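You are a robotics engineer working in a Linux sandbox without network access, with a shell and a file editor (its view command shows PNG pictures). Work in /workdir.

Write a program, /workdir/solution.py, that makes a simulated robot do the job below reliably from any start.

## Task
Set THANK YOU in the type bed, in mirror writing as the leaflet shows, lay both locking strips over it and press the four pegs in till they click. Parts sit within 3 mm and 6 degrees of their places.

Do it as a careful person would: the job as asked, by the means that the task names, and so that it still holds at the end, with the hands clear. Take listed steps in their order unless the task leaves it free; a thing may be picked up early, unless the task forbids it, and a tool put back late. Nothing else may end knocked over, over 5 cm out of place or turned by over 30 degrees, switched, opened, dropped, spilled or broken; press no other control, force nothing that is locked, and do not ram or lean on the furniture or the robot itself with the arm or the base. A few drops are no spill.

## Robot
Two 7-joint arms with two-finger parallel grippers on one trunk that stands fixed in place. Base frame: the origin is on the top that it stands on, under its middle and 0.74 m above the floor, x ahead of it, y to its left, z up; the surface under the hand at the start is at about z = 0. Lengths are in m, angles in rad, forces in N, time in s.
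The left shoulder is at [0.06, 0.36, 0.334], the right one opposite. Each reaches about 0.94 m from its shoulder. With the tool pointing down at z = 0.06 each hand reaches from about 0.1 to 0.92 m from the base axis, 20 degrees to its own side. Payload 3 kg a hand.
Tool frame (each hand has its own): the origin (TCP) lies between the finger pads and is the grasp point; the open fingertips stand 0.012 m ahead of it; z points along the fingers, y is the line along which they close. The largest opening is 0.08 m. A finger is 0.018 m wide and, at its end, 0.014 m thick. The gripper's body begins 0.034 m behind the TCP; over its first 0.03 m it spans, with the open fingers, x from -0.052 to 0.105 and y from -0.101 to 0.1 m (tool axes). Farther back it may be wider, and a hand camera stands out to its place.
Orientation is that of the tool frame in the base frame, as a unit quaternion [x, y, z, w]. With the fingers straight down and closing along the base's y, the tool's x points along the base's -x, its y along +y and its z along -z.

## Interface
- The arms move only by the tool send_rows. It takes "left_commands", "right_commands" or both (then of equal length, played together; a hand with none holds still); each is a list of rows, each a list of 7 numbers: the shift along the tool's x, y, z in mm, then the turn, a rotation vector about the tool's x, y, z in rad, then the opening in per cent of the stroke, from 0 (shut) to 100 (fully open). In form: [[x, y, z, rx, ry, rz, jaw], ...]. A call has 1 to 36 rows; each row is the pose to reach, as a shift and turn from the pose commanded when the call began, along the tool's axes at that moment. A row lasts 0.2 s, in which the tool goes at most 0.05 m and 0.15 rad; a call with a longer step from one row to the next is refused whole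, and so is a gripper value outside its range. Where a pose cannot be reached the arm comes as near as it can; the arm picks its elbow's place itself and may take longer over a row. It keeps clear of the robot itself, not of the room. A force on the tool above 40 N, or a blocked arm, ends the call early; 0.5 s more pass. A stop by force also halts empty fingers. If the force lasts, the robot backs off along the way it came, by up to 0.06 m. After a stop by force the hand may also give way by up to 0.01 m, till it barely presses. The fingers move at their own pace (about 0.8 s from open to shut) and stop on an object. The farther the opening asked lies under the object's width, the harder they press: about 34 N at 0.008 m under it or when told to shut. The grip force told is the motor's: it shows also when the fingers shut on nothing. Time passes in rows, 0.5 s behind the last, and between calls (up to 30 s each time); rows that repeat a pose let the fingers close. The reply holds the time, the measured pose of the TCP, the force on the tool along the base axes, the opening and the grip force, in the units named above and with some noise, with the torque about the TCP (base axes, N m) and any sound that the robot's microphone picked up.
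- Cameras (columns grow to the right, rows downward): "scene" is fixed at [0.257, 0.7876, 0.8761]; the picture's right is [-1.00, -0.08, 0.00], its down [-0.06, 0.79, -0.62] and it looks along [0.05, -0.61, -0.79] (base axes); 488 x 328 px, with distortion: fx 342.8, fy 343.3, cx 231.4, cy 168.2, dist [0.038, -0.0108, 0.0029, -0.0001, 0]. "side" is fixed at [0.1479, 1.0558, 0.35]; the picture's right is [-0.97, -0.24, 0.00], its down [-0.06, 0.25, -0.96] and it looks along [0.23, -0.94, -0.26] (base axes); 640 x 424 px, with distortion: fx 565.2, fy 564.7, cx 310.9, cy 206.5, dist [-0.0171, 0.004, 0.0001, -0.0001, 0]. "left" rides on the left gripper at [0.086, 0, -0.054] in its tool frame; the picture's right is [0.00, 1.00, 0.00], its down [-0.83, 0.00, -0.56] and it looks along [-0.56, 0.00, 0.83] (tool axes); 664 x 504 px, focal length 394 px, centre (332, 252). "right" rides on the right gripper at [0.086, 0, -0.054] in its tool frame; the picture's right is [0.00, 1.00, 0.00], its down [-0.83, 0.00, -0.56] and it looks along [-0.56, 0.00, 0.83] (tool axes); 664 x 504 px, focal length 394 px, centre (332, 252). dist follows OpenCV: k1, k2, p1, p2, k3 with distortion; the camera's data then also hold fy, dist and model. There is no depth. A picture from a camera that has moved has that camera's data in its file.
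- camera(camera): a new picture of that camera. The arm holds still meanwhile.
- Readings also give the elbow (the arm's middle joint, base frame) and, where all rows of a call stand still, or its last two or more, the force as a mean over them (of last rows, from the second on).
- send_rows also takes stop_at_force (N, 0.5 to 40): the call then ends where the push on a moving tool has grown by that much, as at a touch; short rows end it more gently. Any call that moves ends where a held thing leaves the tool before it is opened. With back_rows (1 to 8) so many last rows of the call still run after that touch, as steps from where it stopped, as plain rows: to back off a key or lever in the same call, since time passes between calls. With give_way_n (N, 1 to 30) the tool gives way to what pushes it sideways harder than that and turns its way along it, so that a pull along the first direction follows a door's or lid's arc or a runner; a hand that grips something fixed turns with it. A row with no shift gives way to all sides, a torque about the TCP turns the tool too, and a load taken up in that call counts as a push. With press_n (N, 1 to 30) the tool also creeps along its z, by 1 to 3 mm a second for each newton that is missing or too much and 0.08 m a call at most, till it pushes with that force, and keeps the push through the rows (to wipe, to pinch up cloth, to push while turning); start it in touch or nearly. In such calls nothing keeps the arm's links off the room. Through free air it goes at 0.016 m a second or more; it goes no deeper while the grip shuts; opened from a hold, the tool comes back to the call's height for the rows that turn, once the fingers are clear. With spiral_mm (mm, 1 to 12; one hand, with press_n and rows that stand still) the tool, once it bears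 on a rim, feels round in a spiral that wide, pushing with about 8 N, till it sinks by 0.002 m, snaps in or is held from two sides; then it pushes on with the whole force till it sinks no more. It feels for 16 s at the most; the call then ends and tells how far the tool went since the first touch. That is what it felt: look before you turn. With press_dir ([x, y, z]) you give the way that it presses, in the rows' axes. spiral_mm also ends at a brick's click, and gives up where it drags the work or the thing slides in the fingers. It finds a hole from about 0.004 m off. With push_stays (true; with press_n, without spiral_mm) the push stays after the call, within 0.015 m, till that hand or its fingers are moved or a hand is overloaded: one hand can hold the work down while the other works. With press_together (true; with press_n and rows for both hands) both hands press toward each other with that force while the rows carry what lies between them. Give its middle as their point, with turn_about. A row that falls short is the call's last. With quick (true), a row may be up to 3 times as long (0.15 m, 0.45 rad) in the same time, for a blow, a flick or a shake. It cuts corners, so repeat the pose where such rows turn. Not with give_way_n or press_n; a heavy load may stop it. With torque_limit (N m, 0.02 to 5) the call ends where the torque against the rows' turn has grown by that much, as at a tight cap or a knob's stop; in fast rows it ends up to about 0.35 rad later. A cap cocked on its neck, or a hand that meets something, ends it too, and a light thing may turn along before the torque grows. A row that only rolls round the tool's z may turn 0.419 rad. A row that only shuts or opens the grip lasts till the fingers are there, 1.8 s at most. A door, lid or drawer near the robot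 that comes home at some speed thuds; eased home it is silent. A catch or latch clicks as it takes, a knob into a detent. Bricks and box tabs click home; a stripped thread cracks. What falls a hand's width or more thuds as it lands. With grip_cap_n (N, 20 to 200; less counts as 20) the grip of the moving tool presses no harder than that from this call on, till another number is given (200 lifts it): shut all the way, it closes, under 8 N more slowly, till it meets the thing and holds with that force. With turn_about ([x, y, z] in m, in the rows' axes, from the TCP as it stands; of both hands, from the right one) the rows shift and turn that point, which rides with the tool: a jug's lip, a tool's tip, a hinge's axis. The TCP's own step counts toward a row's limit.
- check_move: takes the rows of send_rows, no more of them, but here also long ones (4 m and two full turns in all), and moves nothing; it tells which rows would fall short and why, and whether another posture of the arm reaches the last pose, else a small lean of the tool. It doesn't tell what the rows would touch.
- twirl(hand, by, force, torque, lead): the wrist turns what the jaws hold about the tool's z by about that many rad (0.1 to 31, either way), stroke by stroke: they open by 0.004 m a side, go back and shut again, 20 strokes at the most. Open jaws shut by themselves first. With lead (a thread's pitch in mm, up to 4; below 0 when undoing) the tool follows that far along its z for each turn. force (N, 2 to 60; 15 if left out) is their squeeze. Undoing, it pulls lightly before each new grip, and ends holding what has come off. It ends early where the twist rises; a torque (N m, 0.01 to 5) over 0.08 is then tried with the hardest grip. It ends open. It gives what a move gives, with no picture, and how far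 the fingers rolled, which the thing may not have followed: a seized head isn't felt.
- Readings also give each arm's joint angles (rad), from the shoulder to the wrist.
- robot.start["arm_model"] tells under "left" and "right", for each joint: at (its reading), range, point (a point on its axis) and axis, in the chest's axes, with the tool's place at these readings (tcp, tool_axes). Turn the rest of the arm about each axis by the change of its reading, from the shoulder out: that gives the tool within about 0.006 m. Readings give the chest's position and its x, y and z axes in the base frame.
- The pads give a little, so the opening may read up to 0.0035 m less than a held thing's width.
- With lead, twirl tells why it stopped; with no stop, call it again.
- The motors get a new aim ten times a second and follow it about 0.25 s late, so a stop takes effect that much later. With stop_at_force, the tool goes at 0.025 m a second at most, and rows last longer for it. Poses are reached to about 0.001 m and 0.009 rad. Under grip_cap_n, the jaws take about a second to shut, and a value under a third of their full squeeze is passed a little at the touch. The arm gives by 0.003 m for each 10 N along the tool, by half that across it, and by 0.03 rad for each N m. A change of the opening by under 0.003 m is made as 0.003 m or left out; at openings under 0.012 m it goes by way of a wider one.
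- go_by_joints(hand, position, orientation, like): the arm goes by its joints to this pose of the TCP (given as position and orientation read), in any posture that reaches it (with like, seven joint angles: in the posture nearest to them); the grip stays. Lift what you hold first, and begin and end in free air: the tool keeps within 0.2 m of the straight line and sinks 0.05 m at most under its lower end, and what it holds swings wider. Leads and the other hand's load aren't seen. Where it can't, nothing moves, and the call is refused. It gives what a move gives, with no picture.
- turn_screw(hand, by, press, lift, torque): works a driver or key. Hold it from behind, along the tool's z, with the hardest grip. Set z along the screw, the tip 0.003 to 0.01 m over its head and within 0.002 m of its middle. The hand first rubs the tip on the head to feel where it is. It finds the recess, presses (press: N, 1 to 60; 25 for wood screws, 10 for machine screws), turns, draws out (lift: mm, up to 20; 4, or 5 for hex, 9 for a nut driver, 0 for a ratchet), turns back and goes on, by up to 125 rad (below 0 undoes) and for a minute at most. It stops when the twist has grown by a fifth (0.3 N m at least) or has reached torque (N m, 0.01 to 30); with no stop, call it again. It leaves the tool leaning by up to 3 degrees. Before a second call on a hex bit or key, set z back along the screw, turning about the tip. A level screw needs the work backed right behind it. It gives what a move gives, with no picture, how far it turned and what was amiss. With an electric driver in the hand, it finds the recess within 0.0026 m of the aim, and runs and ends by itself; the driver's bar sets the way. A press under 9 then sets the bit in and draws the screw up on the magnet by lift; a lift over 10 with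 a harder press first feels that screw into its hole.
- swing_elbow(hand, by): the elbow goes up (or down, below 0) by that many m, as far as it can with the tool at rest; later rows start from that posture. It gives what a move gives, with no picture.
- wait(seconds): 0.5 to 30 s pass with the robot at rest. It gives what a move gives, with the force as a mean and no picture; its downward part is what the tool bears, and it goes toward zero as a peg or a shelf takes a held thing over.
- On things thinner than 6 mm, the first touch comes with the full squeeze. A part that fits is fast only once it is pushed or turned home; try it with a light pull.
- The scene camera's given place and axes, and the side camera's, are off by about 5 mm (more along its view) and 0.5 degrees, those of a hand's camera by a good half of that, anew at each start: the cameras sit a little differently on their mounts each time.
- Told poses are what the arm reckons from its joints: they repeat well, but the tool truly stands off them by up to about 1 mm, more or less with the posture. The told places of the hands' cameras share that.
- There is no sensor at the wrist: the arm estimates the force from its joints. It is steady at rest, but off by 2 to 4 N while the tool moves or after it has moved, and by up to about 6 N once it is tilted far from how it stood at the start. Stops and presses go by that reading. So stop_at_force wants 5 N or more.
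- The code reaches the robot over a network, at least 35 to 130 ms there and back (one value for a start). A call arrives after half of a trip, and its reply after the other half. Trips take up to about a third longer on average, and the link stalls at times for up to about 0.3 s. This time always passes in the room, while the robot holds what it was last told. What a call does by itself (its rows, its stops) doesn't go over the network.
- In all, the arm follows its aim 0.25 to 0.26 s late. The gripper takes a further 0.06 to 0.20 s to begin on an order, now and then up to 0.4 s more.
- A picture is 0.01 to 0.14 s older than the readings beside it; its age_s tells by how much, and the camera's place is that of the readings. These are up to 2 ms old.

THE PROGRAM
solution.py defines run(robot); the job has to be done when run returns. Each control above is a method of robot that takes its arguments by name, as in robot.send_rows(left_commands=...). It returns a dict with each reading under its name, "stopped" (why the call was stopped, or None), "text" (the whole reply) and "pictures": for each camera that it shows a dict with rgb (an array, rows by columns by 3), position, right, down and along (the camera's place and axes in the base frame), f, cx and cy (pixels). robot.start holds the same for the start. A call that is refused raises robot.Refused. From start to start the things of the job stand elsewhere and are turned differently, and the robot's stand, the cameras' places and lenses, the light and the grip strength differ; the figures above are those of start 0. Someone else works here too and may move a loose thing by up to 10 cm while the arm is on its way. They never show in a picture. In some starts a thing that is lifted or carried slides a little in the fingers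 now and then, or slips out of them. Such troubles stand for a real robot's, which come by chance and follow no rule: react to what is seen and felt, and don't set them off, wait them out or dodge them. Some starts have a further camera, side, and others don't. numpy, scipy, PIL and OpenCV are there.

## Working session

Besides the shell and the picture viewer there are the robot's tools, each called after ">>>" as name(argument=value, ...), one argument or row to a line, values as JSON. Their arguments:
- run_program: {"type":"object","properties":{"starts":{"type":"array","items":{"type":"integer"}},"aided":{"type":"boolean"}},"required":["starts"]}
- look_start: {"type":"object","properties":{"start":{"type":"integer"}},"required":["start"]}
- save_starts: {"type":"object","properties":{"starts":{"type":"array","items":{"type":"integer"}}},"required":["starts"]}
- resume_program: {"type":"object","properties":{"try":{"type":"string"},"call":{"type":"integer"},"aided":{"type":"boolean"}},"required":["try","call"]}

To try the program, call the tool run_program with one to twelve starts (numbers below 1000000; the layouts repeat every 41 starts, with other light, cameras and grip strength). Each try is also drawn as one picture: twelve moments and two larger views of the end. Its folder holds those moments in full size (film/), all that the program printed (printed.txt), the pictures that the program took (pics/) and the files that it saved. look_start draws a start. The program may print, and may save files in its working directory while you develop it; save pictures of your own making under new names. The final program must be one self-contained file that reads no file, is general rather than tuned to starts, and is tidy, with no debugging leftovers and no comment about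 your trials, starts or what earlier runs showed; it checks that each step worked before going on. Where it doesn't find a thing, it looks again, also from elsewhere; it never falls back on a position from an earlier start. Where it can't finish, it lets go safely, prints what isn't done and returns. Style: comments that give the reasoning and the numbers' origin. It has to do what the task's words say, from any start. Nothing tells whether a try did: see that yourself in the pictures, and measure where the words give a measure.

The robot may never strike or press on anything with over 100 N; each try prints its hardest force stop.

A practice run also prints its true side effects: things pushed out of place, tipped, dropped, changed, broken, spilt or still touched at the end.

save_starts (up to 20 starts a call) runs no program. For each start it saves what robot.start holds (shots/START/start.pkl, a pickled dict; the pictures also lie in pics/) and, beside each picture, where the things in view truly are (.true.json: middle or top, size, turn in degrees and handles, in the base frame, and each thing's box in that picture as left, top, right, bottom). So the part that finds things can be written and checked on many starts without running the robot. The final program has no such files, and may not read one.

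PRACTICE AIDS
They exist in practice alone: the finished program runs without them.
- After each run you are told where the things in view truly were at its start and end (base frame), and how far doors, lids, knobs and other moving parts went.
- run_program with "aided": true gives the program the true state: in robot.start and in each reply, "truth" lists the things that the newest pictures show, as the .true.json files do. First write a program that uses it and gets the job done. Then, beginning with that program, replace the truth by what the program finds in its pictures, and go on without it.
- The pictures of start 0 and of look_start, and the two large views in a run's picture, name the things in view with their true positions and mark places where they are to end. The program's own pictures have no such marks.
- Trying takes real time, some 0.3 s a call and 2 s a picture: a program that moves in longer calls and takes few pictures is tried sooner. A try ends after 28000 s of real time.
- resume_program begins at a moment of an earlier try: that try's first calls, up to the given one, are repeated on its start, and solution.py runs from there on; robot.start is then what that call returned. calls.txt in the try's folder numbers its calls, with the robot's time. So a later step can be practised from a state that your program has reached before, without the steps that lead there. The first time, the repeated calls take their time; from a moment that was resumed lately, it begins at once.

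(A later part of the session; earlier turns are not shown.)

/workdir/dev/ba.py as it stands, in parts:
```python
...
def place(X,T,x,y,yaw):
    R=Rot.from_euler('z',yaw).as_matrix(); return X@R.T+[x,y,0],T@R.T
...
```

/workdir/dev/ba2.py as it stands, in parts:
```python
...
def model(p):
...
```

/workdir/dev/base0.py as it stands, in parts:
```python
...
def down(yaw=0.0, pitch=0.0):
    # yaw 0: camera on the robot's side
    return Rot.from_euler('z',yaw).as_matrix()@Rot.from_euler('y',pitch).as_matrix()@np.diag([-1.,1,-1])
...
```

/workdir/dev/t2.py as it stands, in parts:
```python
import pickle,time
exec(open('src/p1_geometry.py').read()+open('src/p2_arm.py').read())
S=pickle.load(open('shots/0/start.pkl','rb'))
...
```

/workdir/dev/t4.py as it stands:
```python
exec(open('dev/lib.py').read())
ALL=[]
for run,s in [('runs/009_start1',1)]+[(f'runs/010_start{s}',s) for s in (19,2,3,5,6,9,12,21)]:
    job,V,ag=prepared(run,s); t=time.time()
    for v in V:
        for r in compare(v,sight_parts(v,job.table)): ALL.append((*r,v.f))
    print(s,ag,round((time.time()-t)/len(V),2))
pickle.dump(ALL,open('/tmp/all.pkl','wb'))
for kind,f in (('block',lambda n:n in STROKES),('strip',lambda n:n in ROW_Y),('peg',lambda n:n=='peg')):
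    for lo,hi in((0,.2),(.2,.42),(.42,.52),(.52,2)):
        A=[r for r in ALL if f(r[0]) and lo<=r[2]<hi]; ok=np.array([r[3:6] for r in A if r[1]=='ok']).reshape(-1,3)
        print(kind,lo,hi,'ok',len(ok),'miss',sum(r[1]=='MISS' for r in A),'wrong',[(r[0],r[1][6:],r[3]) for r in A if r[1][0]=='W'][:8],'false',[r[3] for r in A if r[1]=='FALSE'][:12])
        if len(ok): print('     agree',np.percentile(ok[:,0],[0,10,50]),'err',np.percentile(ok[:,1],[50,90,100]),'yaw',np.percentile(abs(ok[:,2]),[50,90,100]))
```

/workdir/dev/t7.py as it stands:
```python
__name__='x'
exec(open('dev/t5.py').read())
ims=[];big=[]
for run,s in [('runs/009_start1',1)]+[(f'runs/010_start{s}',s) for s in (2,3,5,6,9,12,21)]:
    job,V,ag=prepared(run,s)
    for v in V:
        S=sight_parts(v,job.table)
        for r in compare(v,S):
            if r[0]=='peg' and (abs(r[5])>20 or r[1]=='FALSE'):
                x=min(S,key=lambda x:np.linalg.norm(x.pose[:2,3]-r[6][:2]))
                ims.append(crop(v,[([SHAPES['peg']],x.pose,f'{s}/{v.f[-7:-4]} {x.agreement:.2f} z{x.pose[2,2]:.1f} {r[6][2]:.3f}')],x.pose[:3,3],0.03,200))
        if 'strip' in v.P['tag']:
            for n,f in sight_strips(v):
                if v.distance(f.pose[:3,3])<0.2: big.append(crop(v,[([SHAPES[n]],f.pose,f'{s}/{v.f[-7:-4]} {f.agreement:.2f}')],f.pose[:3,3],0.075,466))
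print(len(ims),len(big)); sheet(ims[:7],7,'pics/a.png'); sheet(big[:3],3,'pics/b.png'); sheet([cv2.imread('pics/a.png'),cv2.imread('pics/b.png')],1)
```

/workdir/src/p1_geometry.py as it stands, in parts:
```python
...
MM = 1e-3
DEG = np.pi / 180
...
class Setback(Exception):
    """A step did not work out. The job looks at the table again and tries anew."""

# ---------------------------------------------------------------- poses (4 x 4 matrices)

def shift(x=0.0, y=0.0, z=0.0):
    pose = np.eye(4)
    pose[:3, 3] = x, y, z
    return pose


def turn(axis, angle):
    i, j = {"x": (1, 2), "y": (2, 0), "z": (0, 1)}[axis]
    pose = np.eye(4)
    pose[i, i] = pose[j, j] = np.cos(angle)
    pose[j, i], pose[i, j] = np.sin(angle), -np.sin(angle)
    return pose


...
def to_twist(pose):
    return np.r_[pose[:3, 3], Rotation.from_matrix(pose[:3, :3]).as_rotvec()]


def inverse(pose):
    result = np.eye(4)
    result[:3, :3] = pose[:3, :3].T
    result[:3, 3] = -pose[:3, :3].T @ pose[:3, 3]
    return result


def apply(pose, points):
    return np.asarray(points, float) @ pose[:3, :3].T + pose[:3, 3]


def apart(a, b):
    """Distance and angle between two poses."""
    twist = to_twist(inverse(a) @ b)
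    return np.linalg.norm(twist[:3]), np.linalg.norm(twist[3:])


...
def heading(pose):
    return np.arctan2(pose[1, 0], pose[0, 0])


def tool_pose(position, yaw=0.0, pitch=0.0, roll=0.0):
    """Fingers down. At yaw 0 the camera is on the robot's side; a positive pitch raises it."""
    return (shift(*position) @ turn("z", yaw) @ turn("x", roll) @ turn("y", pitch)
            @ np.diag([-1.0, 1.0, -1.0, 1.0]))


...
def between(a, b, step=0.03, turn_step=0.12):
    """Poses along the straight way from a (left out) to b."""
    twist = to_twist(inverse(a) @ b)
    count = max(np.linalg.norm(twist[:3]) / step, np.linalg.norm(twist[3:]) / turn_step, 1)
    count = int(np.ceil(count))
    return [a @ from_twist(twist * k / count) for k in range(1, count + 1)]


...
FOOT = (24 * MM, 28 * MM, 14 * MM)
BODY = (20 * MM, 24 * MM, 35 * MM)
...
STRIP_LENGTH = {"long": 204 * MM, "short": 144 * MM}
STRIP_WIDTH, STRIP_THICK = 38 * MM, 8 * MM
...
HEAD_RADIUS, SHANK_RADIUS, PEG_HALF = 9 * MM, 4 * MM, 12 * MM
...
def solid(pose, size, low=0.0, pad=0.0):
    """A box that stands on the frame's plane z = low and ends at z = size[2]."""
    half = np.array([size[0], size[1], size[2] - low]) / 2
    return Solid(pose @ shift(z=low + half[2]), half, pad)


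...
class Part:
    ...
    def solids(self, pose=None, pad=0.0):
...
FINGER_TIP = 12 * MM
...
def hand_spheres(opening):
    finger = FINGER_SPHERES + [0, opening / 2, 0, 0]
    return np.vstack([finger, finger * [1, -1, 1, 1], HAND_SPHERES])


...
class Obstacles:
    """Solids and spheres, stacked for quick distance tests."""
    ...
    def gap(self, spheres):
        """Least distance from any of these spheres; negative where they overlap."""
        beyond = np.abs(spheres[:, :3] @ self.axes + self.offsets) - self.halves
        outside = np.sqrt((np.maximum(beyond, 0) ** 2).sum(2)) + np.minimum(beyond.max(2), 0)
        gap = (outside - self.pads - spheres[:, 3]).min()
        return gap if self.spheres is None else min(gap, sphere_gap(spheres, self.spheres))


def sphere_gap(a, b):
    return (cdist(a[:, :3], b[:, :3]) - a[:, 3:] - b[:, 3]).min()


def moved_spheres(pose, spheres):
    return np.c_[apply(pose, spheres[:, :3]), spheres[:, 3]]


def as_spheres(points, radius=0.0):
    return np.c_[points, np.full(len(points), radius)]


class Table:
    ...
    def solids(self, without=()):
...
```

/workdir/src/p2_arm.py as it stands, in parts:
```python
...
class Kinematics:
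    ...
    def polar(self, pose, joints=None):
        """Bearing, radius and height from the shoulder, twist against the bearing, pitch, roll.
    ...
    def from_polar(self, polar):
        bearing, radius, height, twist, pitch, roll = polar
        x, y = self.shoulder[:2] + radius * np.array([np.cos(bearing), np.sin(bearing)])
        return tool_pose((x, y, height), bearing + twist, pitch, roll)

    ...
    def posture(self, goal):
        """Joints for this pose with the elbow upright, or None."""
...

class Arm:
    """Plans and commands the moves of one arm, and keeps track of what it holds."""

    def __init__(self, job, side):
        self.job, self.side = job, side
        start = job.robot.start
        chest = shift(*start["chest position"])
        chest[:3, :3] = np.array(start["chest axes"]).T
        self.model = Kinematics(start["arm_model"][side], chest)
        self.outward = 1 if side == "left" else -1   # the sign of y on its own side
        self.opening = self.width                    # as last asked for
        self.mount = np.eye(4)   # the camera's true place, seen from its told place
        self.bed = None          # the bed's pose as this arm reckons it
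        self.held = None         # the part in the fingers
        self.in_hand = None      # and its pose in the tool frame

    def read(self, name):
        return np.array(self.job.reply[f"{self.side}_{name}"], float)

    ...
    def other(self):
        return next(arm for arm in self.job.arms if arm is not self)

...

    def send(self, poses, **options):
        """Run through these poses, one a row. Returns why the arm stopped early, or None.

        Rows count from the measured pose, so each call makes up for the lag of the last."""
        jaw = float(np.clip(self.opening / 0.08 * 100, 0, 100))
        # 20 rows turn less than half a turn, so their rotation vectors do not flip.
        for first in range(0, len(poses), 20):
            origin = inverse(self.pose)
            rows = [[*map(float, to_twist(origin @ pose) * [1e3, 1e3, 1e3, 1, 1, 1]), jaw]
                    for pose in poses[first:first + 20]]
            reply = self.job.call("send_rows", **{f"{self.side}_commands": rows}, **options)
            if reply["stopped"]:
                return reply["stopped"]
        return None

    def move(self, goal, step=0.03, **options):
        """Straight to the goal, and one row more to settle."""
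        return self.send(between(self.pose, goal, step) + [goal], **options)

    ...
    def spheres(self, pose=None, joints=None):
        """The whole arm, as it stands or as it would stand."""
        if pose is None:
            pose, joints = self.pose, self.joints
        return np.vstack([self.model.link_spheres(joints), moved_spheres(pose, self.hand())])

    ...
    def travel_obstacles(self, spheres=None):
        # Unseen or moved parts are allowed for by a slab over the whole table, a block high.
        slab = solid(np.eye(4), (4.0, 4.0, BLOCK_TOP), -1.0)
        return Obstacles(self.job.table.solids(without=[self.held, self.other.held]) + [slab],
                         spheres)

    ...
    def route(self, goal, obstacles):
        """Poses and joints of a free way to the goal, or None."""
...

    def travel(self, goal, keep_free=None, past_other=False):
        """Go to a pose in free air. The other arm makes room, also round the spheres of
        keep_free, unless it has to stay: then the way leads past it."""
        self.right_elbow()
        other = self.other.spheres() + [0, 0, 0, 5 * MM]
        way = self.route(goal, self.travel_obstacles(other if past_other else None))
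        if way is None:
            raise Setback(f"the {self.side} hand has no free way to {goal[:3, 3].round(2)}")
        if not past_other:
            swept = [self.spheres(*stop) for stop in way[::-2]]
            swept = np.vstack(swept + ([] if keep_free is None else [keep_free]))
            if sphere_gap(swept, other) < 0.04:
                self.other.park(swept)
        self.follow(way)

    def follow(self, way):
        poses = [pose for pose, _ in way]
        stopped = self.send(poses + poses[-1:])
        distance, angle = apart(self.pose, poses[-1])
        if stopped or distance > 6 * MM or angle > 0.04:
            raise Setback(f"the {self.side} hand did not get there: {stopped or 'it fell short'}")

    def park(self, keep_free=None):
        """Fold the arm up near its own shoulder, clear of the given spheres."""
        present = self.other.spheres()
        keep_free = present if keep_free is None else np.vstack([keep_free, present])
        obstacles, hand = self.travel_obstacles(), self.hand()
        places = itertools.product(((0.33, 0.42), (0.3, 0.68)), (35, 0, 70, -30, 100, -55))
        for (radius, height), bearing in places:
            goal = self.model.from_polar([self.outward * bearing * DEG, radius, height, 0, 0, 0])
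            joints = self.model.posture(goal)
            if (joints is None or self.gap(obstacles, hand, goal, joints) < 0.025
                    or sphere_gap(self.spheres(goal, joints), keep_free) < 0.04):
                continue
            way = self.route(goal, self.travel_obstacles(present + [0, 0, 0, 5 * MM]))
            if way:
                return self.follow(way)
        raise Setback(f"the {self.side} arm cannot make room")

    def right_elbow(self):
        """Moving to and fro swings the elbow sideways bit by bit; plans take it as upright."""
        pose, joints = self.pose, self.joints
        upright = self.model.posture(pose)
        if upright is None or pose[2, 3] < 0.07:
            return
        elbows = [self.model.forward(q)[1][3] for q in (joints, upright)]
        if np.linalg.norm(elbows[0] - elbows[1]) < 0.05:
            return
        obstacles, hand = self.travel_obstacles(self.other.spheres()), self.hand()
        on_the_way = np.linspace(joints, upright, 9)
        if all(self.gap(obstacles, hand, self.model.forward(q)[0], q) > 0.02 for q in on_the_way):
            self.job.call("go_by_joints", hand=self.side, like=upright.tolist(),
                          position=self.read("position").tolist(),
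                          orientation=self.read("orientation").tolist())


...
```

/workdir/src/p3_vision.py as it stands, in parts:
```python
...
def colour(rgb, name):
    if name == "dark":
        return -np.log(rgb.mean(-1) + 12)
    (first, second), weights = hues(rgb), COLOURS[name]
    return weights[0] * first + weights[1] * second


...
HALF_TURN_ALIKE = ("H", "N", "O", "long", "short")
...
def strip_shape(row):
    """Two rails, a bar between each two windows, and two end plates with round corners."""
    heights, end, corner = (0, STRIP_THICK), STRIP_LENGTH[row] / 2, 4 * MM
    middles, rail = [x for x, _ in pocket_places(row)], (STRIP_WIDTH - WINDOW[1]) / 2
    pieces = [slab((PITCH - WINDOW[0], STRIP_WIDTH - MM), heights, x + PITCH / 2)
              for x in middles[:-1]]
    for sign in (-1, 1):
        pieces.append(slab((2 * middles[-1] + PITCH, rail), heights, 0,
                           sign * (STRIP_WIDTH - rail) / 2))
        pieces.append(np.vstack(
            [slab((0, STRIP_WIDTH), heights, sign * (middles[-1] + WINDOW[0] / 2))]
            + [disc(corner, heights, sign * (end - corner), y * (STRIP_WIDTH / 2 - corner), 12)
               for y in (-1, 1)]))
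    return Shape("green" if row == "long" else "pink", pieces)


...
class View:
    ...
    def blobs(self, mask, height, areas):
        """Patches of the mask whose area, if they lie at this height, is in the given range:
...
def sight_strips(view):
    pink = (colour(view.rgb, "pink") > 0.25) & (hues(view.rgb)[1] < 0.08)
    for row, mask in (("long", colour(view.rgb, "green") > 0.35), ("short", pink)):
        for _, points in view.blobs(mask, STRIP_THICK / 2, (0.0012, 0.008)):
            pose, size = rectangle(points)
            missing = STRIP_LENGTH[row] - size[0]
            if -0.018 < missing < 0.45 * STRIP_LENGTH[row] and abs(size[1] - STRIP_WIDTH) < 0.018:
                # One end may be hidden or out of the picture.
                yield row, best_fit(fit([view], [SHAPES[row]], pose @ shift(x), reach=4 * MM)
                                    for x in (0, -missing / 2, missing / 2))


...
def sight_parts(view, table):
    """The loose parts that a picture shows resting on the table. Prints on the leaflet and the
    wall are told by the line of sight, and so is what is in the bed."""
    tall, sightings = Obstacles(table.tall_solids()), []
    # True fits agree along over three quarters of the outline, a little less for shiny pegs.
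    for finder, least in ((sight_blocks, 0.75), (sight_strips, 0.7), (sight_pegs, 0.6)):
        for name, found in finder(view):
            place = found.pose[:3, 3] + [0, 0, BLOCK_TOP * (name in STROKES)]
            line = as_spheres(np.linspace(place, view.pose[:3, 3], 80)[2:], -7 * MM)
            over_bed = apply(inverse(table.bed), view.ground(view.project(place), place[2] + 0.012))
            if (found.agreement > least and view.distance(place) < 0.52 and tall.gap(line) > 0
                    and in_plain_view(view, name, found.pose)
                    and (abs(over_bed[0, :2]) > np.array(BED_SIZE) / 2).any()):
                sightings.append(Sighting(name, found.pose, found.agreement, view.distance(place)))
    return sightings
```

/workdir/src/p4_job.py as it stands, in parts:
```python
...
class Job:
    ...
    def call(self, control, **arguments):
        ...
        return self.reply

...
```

View /workdir/pics/m.png

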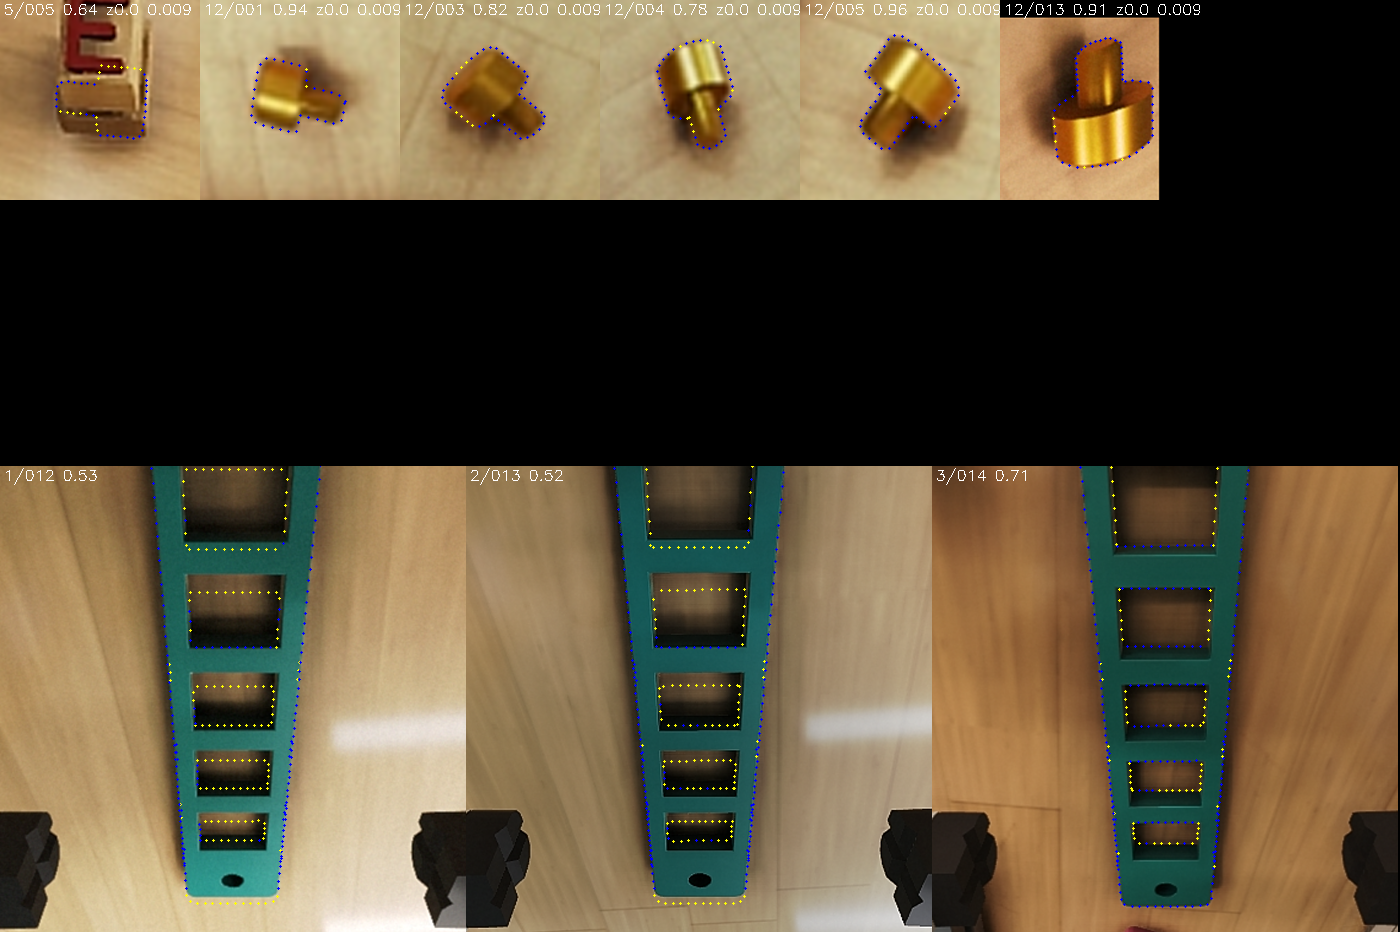

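```bash
cd /workdir && python - <<'E'
s=open('src/p3_vision.py').read()
s=s.replace('''    """Two rails, a bar between each two windows, and two end plates with round corners."""
    heights, end, corner = (0, STRIP_THICK), STRIP_LENGTH[row] / 2, 4 * MM''','''    """Two rails, a bar between each two windows, and two end plates with round corners.
    Only the top face: the walls are too dark to show their colour."""
    heights, end, corner = [STRIP_THICK], STRIP_LENGTH[row] / 2, 4 * MM''')
s=s.replace('view.blobs(mask, STRIP_THICK / 2,','view.blobs(mask, STRIP_THICK,')
open('src/p3_vision.py','w').write(s)
E
python dev/t4.py | grep -A1 ^strip; sed -i 's/^print(len(ims).*/sheet(big[:6],3)/' dev/t7.py; python dev/t7.py
```

```text
strip 0 0.2 ok 7 miss 0 wrong [] false []
     agree [0.72  0.762 0.86 ] err [1.9  3.12 3.9 ] yaw [0.3 0.4 0.4]
strip 0.2 0.42 ok 17 miss 1 wrong [] false []
     agree [0.81  0.826 0.95 ] err [1.8  2.24 2.6 ] yaw [0.4 0.5 0.7]
strip 0.42 0.52 ok 16 miss 1 wrong [] false []
     agree [0.72 0.77 0.93] err [1.85 2.7  3.2 ] yaw [0.25 0.5  0.6 ]
strip 0.52 2 ok 0 miss 26 wrong [] false []
peg 0 0.2 ok 22 miss 2 wrong [] false []
```

View /workdir/pics/m.png

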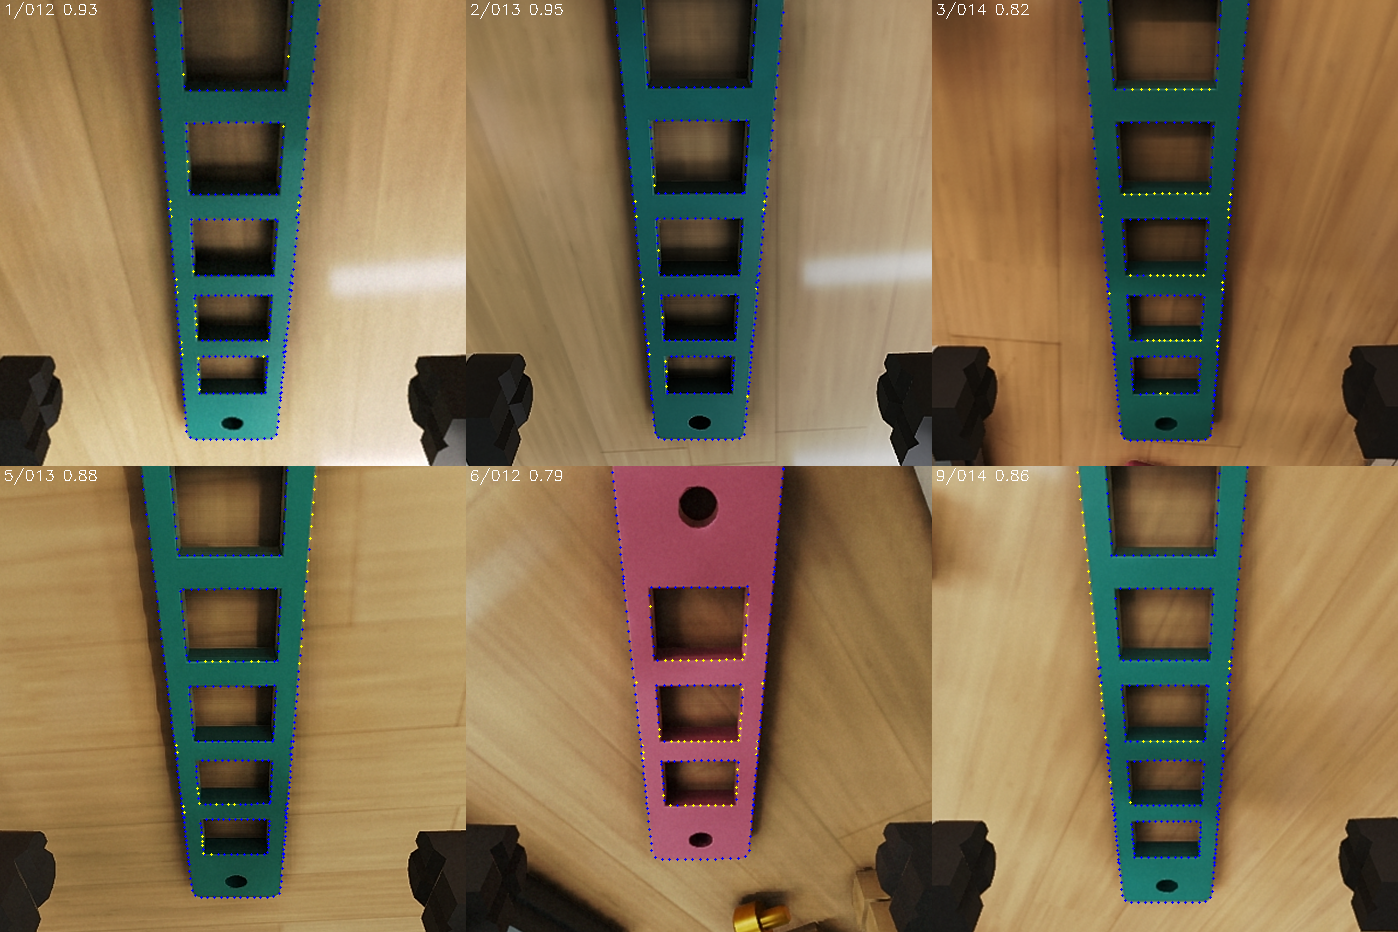

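```bash
cd /workdir && sed -i 's/(sight_strips, 0.7)/(sight_strips, 0.62)/' src/p3_vision.py && python - <<'E'
s=open('src/p2_arm.py').read()
old=s[s.index('    def send(self, poses'):s.index('    def move(self, goal')]
new='''    def rows(self, poses):
        """Rows count from the measured pose, so each call makes up for the lag of the last."""
        origin, jaw = inverse(self.pose), float(np.clip(self.opening / 0.08 * 100, 0, 100))
        return {f"{self.side}_commands": [
            [*map(float, to_twist(origin @ pose) * [1e3, 1e3, 1e3, 1, 1, 1]), jaw] for pose in poses]}

    def allows(self, poses):
        """Ask the robot whether it would get through these poses."""
        picked = poses[::-int(np.ceil(len(poses) / 36))][::-1]
        answer = self.job.robot.check_move(**self.rows(picked))
        return f"{self.side} hand would fall short" not in answer or str(
            answer[f"{self.side} hand would fall short"]).startswith("no")

    def send(self, poses, **options):
        """Run through these poses, one a row. Returns why the arm stopped early, or None."""
        # 20 rows turn less than half a turn, so their rotation vectors do not flip.
        for first in range(0, len(poses), 20):
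            batch = poses[first:first + 20]
            lead_in = between(self.pose, batch[0], 0.045, 0.145)[:-1]
            if len(lead_in) > 1:
                return "it fell short"
            stopped = self.job.call("send_rows", **self.rows(lead_in + batch), **options)["stopped"]
            if self.held and self.opening == 0 and self.width < self.grasp.width - 4 * MM:
                raise Dropped(self)
            if stopped:
                return stopped
        return None

'''
s=s.replace(old,new)
s=s.replace('''        self.in_hand = None      # and its pose in the tool frame
''','''        self.grasp = None        # how it was taken
        self.in_hand = None      # and its pose in the tool frame
''')
old=s[s.index('    def travel(self, goal'):s.index('    def right_elbow')]
new='''    def travel(self, goal, keep_free=None, past_other=False):
        """Go to a pose in free air. The other arm makes room, also round the spheres of
        keep_free, unless it has to stay or has nowhere to go: then the way leads past it."""
        self.right_elbow()
        way = None if past_other else self.route(goal, self.travel_obstacles())
        if way:
            swept = [self.spheres(*stop) for stop in way[::-2]]
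            swept = np.vstack(swept + ([] if keep_free is None else [keep_free]))
            if sphere_gap(swept, self.other.spheres()[2:]) < ARM_GAP:
                past_other = not self.other.park(swept)
        if past_other:
            way = self.route(goal, self.travel_obstacles(self.other.spheres() + [0, 0, 0, 5 * MM]))
        if way is None:
            raise Setback(f"the {self.side} hand has no free way to {goal[:3, 3].round(2)}")
        self.follow([pose for pose, _ in way])

    def follow(self, poses):
        stopped = self.send(poses + poses[-1:])
        distance, angle = apart(self.pose, poses[-1])
        if stopped or distance > 6 * MM or angle > 0.04:
            raise Setback(f"the {self.side} hand did not get there: {stopped or 'it fell short'}")

    def park(self, keep_free=None):
        """Fold the arm up near its own shoulder, as clear of the given spheres as it can be.
        Returns whether that is clear enough."""
        present = self.other.spheres()
        keep_free = present if keep_free is None else np.vstack([keep_free, present])
        obstacles, hand, choices = self.travel_obstacles(), self.hand(), []
        places = itertools.product(((0.33, 0.42), (0.33, 0.25)), (35, 0, 70, -30, 100, -55))
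        for (radius, height), bearing in places:
            goal = self.model.from_polar([self.outward * bearing * DEG, radius, height, 0, 0, 0])
            joints = self.model.posture(goal)
            if joints is not None and self.gap(obstacles, hand, goal, joints) > 0.025:
                room = sphere_gap(self.spheres(goal, joints)[2:], keep_free)
                choices.append((min(room, 2 * ARM_GAP), goal))
        self.right_elbow()
        for room, goal in sorted(choices, key=lambda choice: -choice[0]):
            way = self.route(goal, self.travel_obstacles(present + [0, 0, 0, 5 * MM]))
            if way:
                self.follow([pose for pose, _ in way])
                return room >= ARM_GAP
        return False

'''
s=s.replace(old,new)
s=s.replace('''class Arm:
''','''ARM_GAP = 0.04   # kept between the two arms; the robot itself stops them at about 0.02 m


class Arm:
''')
open('src/p2_arm.py','w').write(s)
s=open('src/p1_geometry.py').read()
s=s.replace('''# ---------------------------------------------------------------- poses''','''class Dropped(Setback):
    """The part has left the fingers."""

    def __init__(self, arm):
        super().__init__(f"{arm.held.name} slipped out of the {arm.side} hand")
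        self.part, self.place = arm.held, arm.pose[:3, 3]
        arm.held = None


# ---------------------------------------------------------------- poses''',1)
open('src/p1_geometry.py','w').write(s)
E
grep -c "would fall short" runs/011_start21/log.txt; grep -v "gaps" runs/011_start21/log.txt | grep -v "row " | head -3
git mv src/p4_job.py src/p5_job.py 2>/dev/null || mv src/p4_job.py src/p5_job.py
cat > src/p4_plan.py <<'E'


# ---------------------------------------------------------------- choosing grasps

# hold: which end the pads take. "top" and "bottom" come along the part's axis, "upper" and
# "lower" from the side; those four leave the other end free for the other hand.
# tool: the tool's pose in the part's frame; square: the same without any slant.
Grasp = namedtuple("Grasp", "hold tool square width")

# The TCP's height on the part's axis, and the part's size there. The pads reach 12 mm ahead and
# 9 mm to the side, so each hold stays 1.5 to 4 mm from the next step in the part or the table.
HEAD, SHANK = (2 * HEAD_RADIUS,) * 2, (2 * SHANK_RADIUS,) * 2
HOLDS = {
    "block": {"top": (30 * MM, BODY), "upper": (26 * MM, BODY),
              "bottom": (0, FOOT), "lower": (5 * MM, FOOT)},
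    "peg": {"top": (14.5 * MM, HEAD), "upper": (10.5 * MM, HEAD),
            "bottom": (-14.5 * MM, SHANK), "lower": (-11 * MM, SHANK)},
    "strip": {"top": (14 * MM, (None, STRIP_WIDTH))},
}
HOLD_PITCH = {"top": 0, "upper": np.pi / 2, "bottom": np.pi, "lower": -np.pi / 2}
OPPOSITE = {"lower": "top", "bottom": "upper"}
JAW_ROOM = 11 * MM      # the jaws open this much wider than the part to take it
HOVER = 0.052           # from a grasp to where the fingertips clear all blocks


@cache
def grasps(kind):
    """Square grasps, and slanted ones that keep the hand's body off something tall."""
    slants = {"block": [(0, 0), (15, 0), (-12, 0), (30, 0), (42, 0)],
              "peg": [(0, 0), (15, 0), (-12, 0), (30, 0), (42, 0)],
              "strip": [(0, 0), (0, 6), (0, -6), (20, 0), (0, 12), (0, -12), (35, 0)]}[kind]
    yaws = {"block": range(0, 360, 90), "peg": range(0, 360, 10), "strip": (0, 180)}[kind]
    offsets = (0, -0.03, 0.03, -0.06, 0.06) if kind == "strip" else (0,)
    result = []
    for (hold, (height, size)), yaw, x in itertools.product(HOLDS[kind].items(), yaws, offsets):
        square = tool_pose((x, 0, height), yaw * DEG, HOLD_PITCH[hold])
        if hold in ("upper", "lower"):
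            square = square @ shift(z=-5 * MM)   # the fingertips end 2 mm above the table
        for pitch, roll in np.radians(slants if hold in ("top", "upper") else slants[:1]):
            # A slanted finger's corner reaches lower, so the hand stays back by as much.
            back = (FINGER_TIP * (np.cos(pitch) - 1) + 9 * MM * abs(np.sin(pitch))
                    + 0.02 * abs(roll))
            tool = square @ shift(z=-back) @ turn("y", pitch) @ turn("x", roll)
            result.append(Grasp(hold, tool, square, size[yaw % 180 == 0]))
    return result


def lean(tool):
    """The angle by which the fingers are off straight down."""
    return np.arccos(np.clip(-tool[2, 2], -1, 1))


def slant(grasp):
    return np.arccos(np.clip(grasp.tool[:3, 2] @ grasp.square[:3, 2], -1, 1))


def alike(part, place):
    """The poses in which a part counts as being at its place."""
    turns = 12 if part.kind == "peg" else 2 if part.name in HALF_TURN_ALIKE else 1
    return [place @ turn("z", 2 * np.pi * k / turns) for k in range(turns)]


class Planner:
    """Finds grasps and poses that the arms can reach without touching anything else."""

    def __init__(self, job, part, place):
        self.arms, self.table, self.part, self.place = job.arms, job.table, part, place
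        top = solid(np.eye(4), (4.0, 4.0, -MM), -1.0)
        self.obstacles = Obstacles(self.table.solids(without=[part]) + [top])

    def room(self, arm, tool, opening):
        """The least clearance at this pose and on the way in; negative if it is no good."""
        hand = hand_spheres(opening)
        room = self.obstacles.gap(moved_spheres(tool, hand))
        for back in (0, HOVER / 2, HOVER):
            pose = tool @ shift(z=-back)
            joints = arm.model.posture(pose) if room > 1.5 * MM else None
            if joints is None:
                return -1.0
            room = min(room, arm.gap(self.obstacles, hand, pose, joints))
        return room - 1.5 * MM

    def strain(self, arm, tool):
        """Lower for the poses that an arm takes with ease."""
        bearing, radius, _, twist, *_ = arm.model.polar(tool)
        return 3 * lean(tool) + 0.1 * abs(twist) + 0.1 * abs(bearing) + abs(radius - 0.45)

    def setting(self, arm, grasp):
        """The place, turned as suits, that this arm can bring the part to in this grasp."""
        # Across their other side, blocks leave no room for the fingers between them.
        if grasp.hold != "top" or slant(grasp) > 0.01 or grasp.width == BODY[0]:
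            return None
        places = alike(self.part, self.place)
        if self.part.kind == "peg":   # the fingers best close across the row
            ease = [abs((place @ grasp.tool)[0, 1]) for place in places]
        else:
            ease = [0] * len(places)
        ranked = sorted(range(len(places)), key=lambda k: ease[k] + 0.1 * self.strain(
            arm, arm.bed @ places[k] @ grasp.tool))
        return next((places[k] for k in ranked
                     if self.room(arm, arm.bed @ places[k] @ grasp.tool, grasp.width + 7 * MM) > 0),
                    None)

    def leads_on(self, arm, grasp):
        """Whether the part need not be put down again after this grasp."""
        return grasp.hold in OPPOSITE or self.setting(arm, grasp) is not None

    def pickings(self, pose, most_lean=48 * DEG):
        """(arm, grasp) that suit a part at this pose, the easiest first; not yet tested."""
        choices = [(arm, grasp) for grasp in grasps(self.part.kind) for arm in self.arms
                   if lean(pose @ grasp.tool) < most_lean
                   # A slant across the flat sides would twist a block out of its rest.
                   and (self.part.kind == "peg" or lean(pose @ grasp.square) < most_lean)]
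        return sorted(choices, key=lambda choice: self.strain(choice[0], pose @ choice[1].tool)
                      + 5 * abs(choice[1].tool[0, 3]) * (self.part.kind == "strip"))

    def can_pick(self, arm, grasp, pose, spare=0.0):
        tool = pose @ grasp.tool
        for bad_arm, bad_tool in self.part.bad_grasps:
            distance, angle = apart(tool, bad_tool)
            if arm is bad_arm and distance < 0.01 and angle < 0.12:
                return False
        return self.room(arm, tool, grasp.width + JAW_ROOM + spare) > 0

    def picking(self):
        """The best (arm, grasp) for the part where it lies."""
        pose, fallback = self.part.pose, None
        for arm, grasp in self.pickings(pose):
            if self.can_pick(arm, grasp, pose):
                if self.leads_on(arm, grasp):
                    return arm, grasp
                fallback = fallback or (arm, grasp)
        if fallback is None:
            raise Setback(f"no hand can get at {self.part.name}")
        return fallback

    def resting(self, arm):
        """A free spot for the held part, from which it can be taken on to its place."""
        square = arm.grasp.square
        points = apply(tool_pose((0, 0, 0)) @ inverse(square), self.part.points())
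        height = -points[:, 2].min()
        # Round the bed, on the robot's side of the leaflet: there is nothing but parts there.
        front = (inverse(self.table.bed) @ self.table.leaflet)[1, 3] - 0.05
        spots = [(self.table.bed @ shift(x, y))[:2, 3] for x in np.arange(-0.33, 0.34, 0.03)
                 for y in np.arange(front, -0.2, -0.03)]
        spots.sort(key=lambda spot: np.linalg.norm(spot - arm.pose[:2, 3]))
        others = Obstacles(self.table.solids(without=[self.part]))
        for clearance in (0.03, 0.015):
            for spot in spots:
                if others.gap(as_spheres([(*spot, 0.01)], 0.009 + clearance)) < 0:
                    continue
                for yaw in heading(self.table.bed) + np.arange(8) * np.pi / 4:
                    pose = tool_pose((*spot, height), yaw) @ inverse(square)
                    if (others.gap(as_spheres(apply(pose, self.part.points()))) > clearance
                            and self.room(arm, pose @ inverse(arm.in_hand), arm.width + 0.02) > 0
                            and any(self.can_pick(*choice, pose, 0.01) and self.leads_on(*choice)
                                    for choice in self.pickings(pose, 0.02))):
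                        return pose
        raise Setback(f"there is no free spot for {self.part.name}")
E
```

```text
15
```

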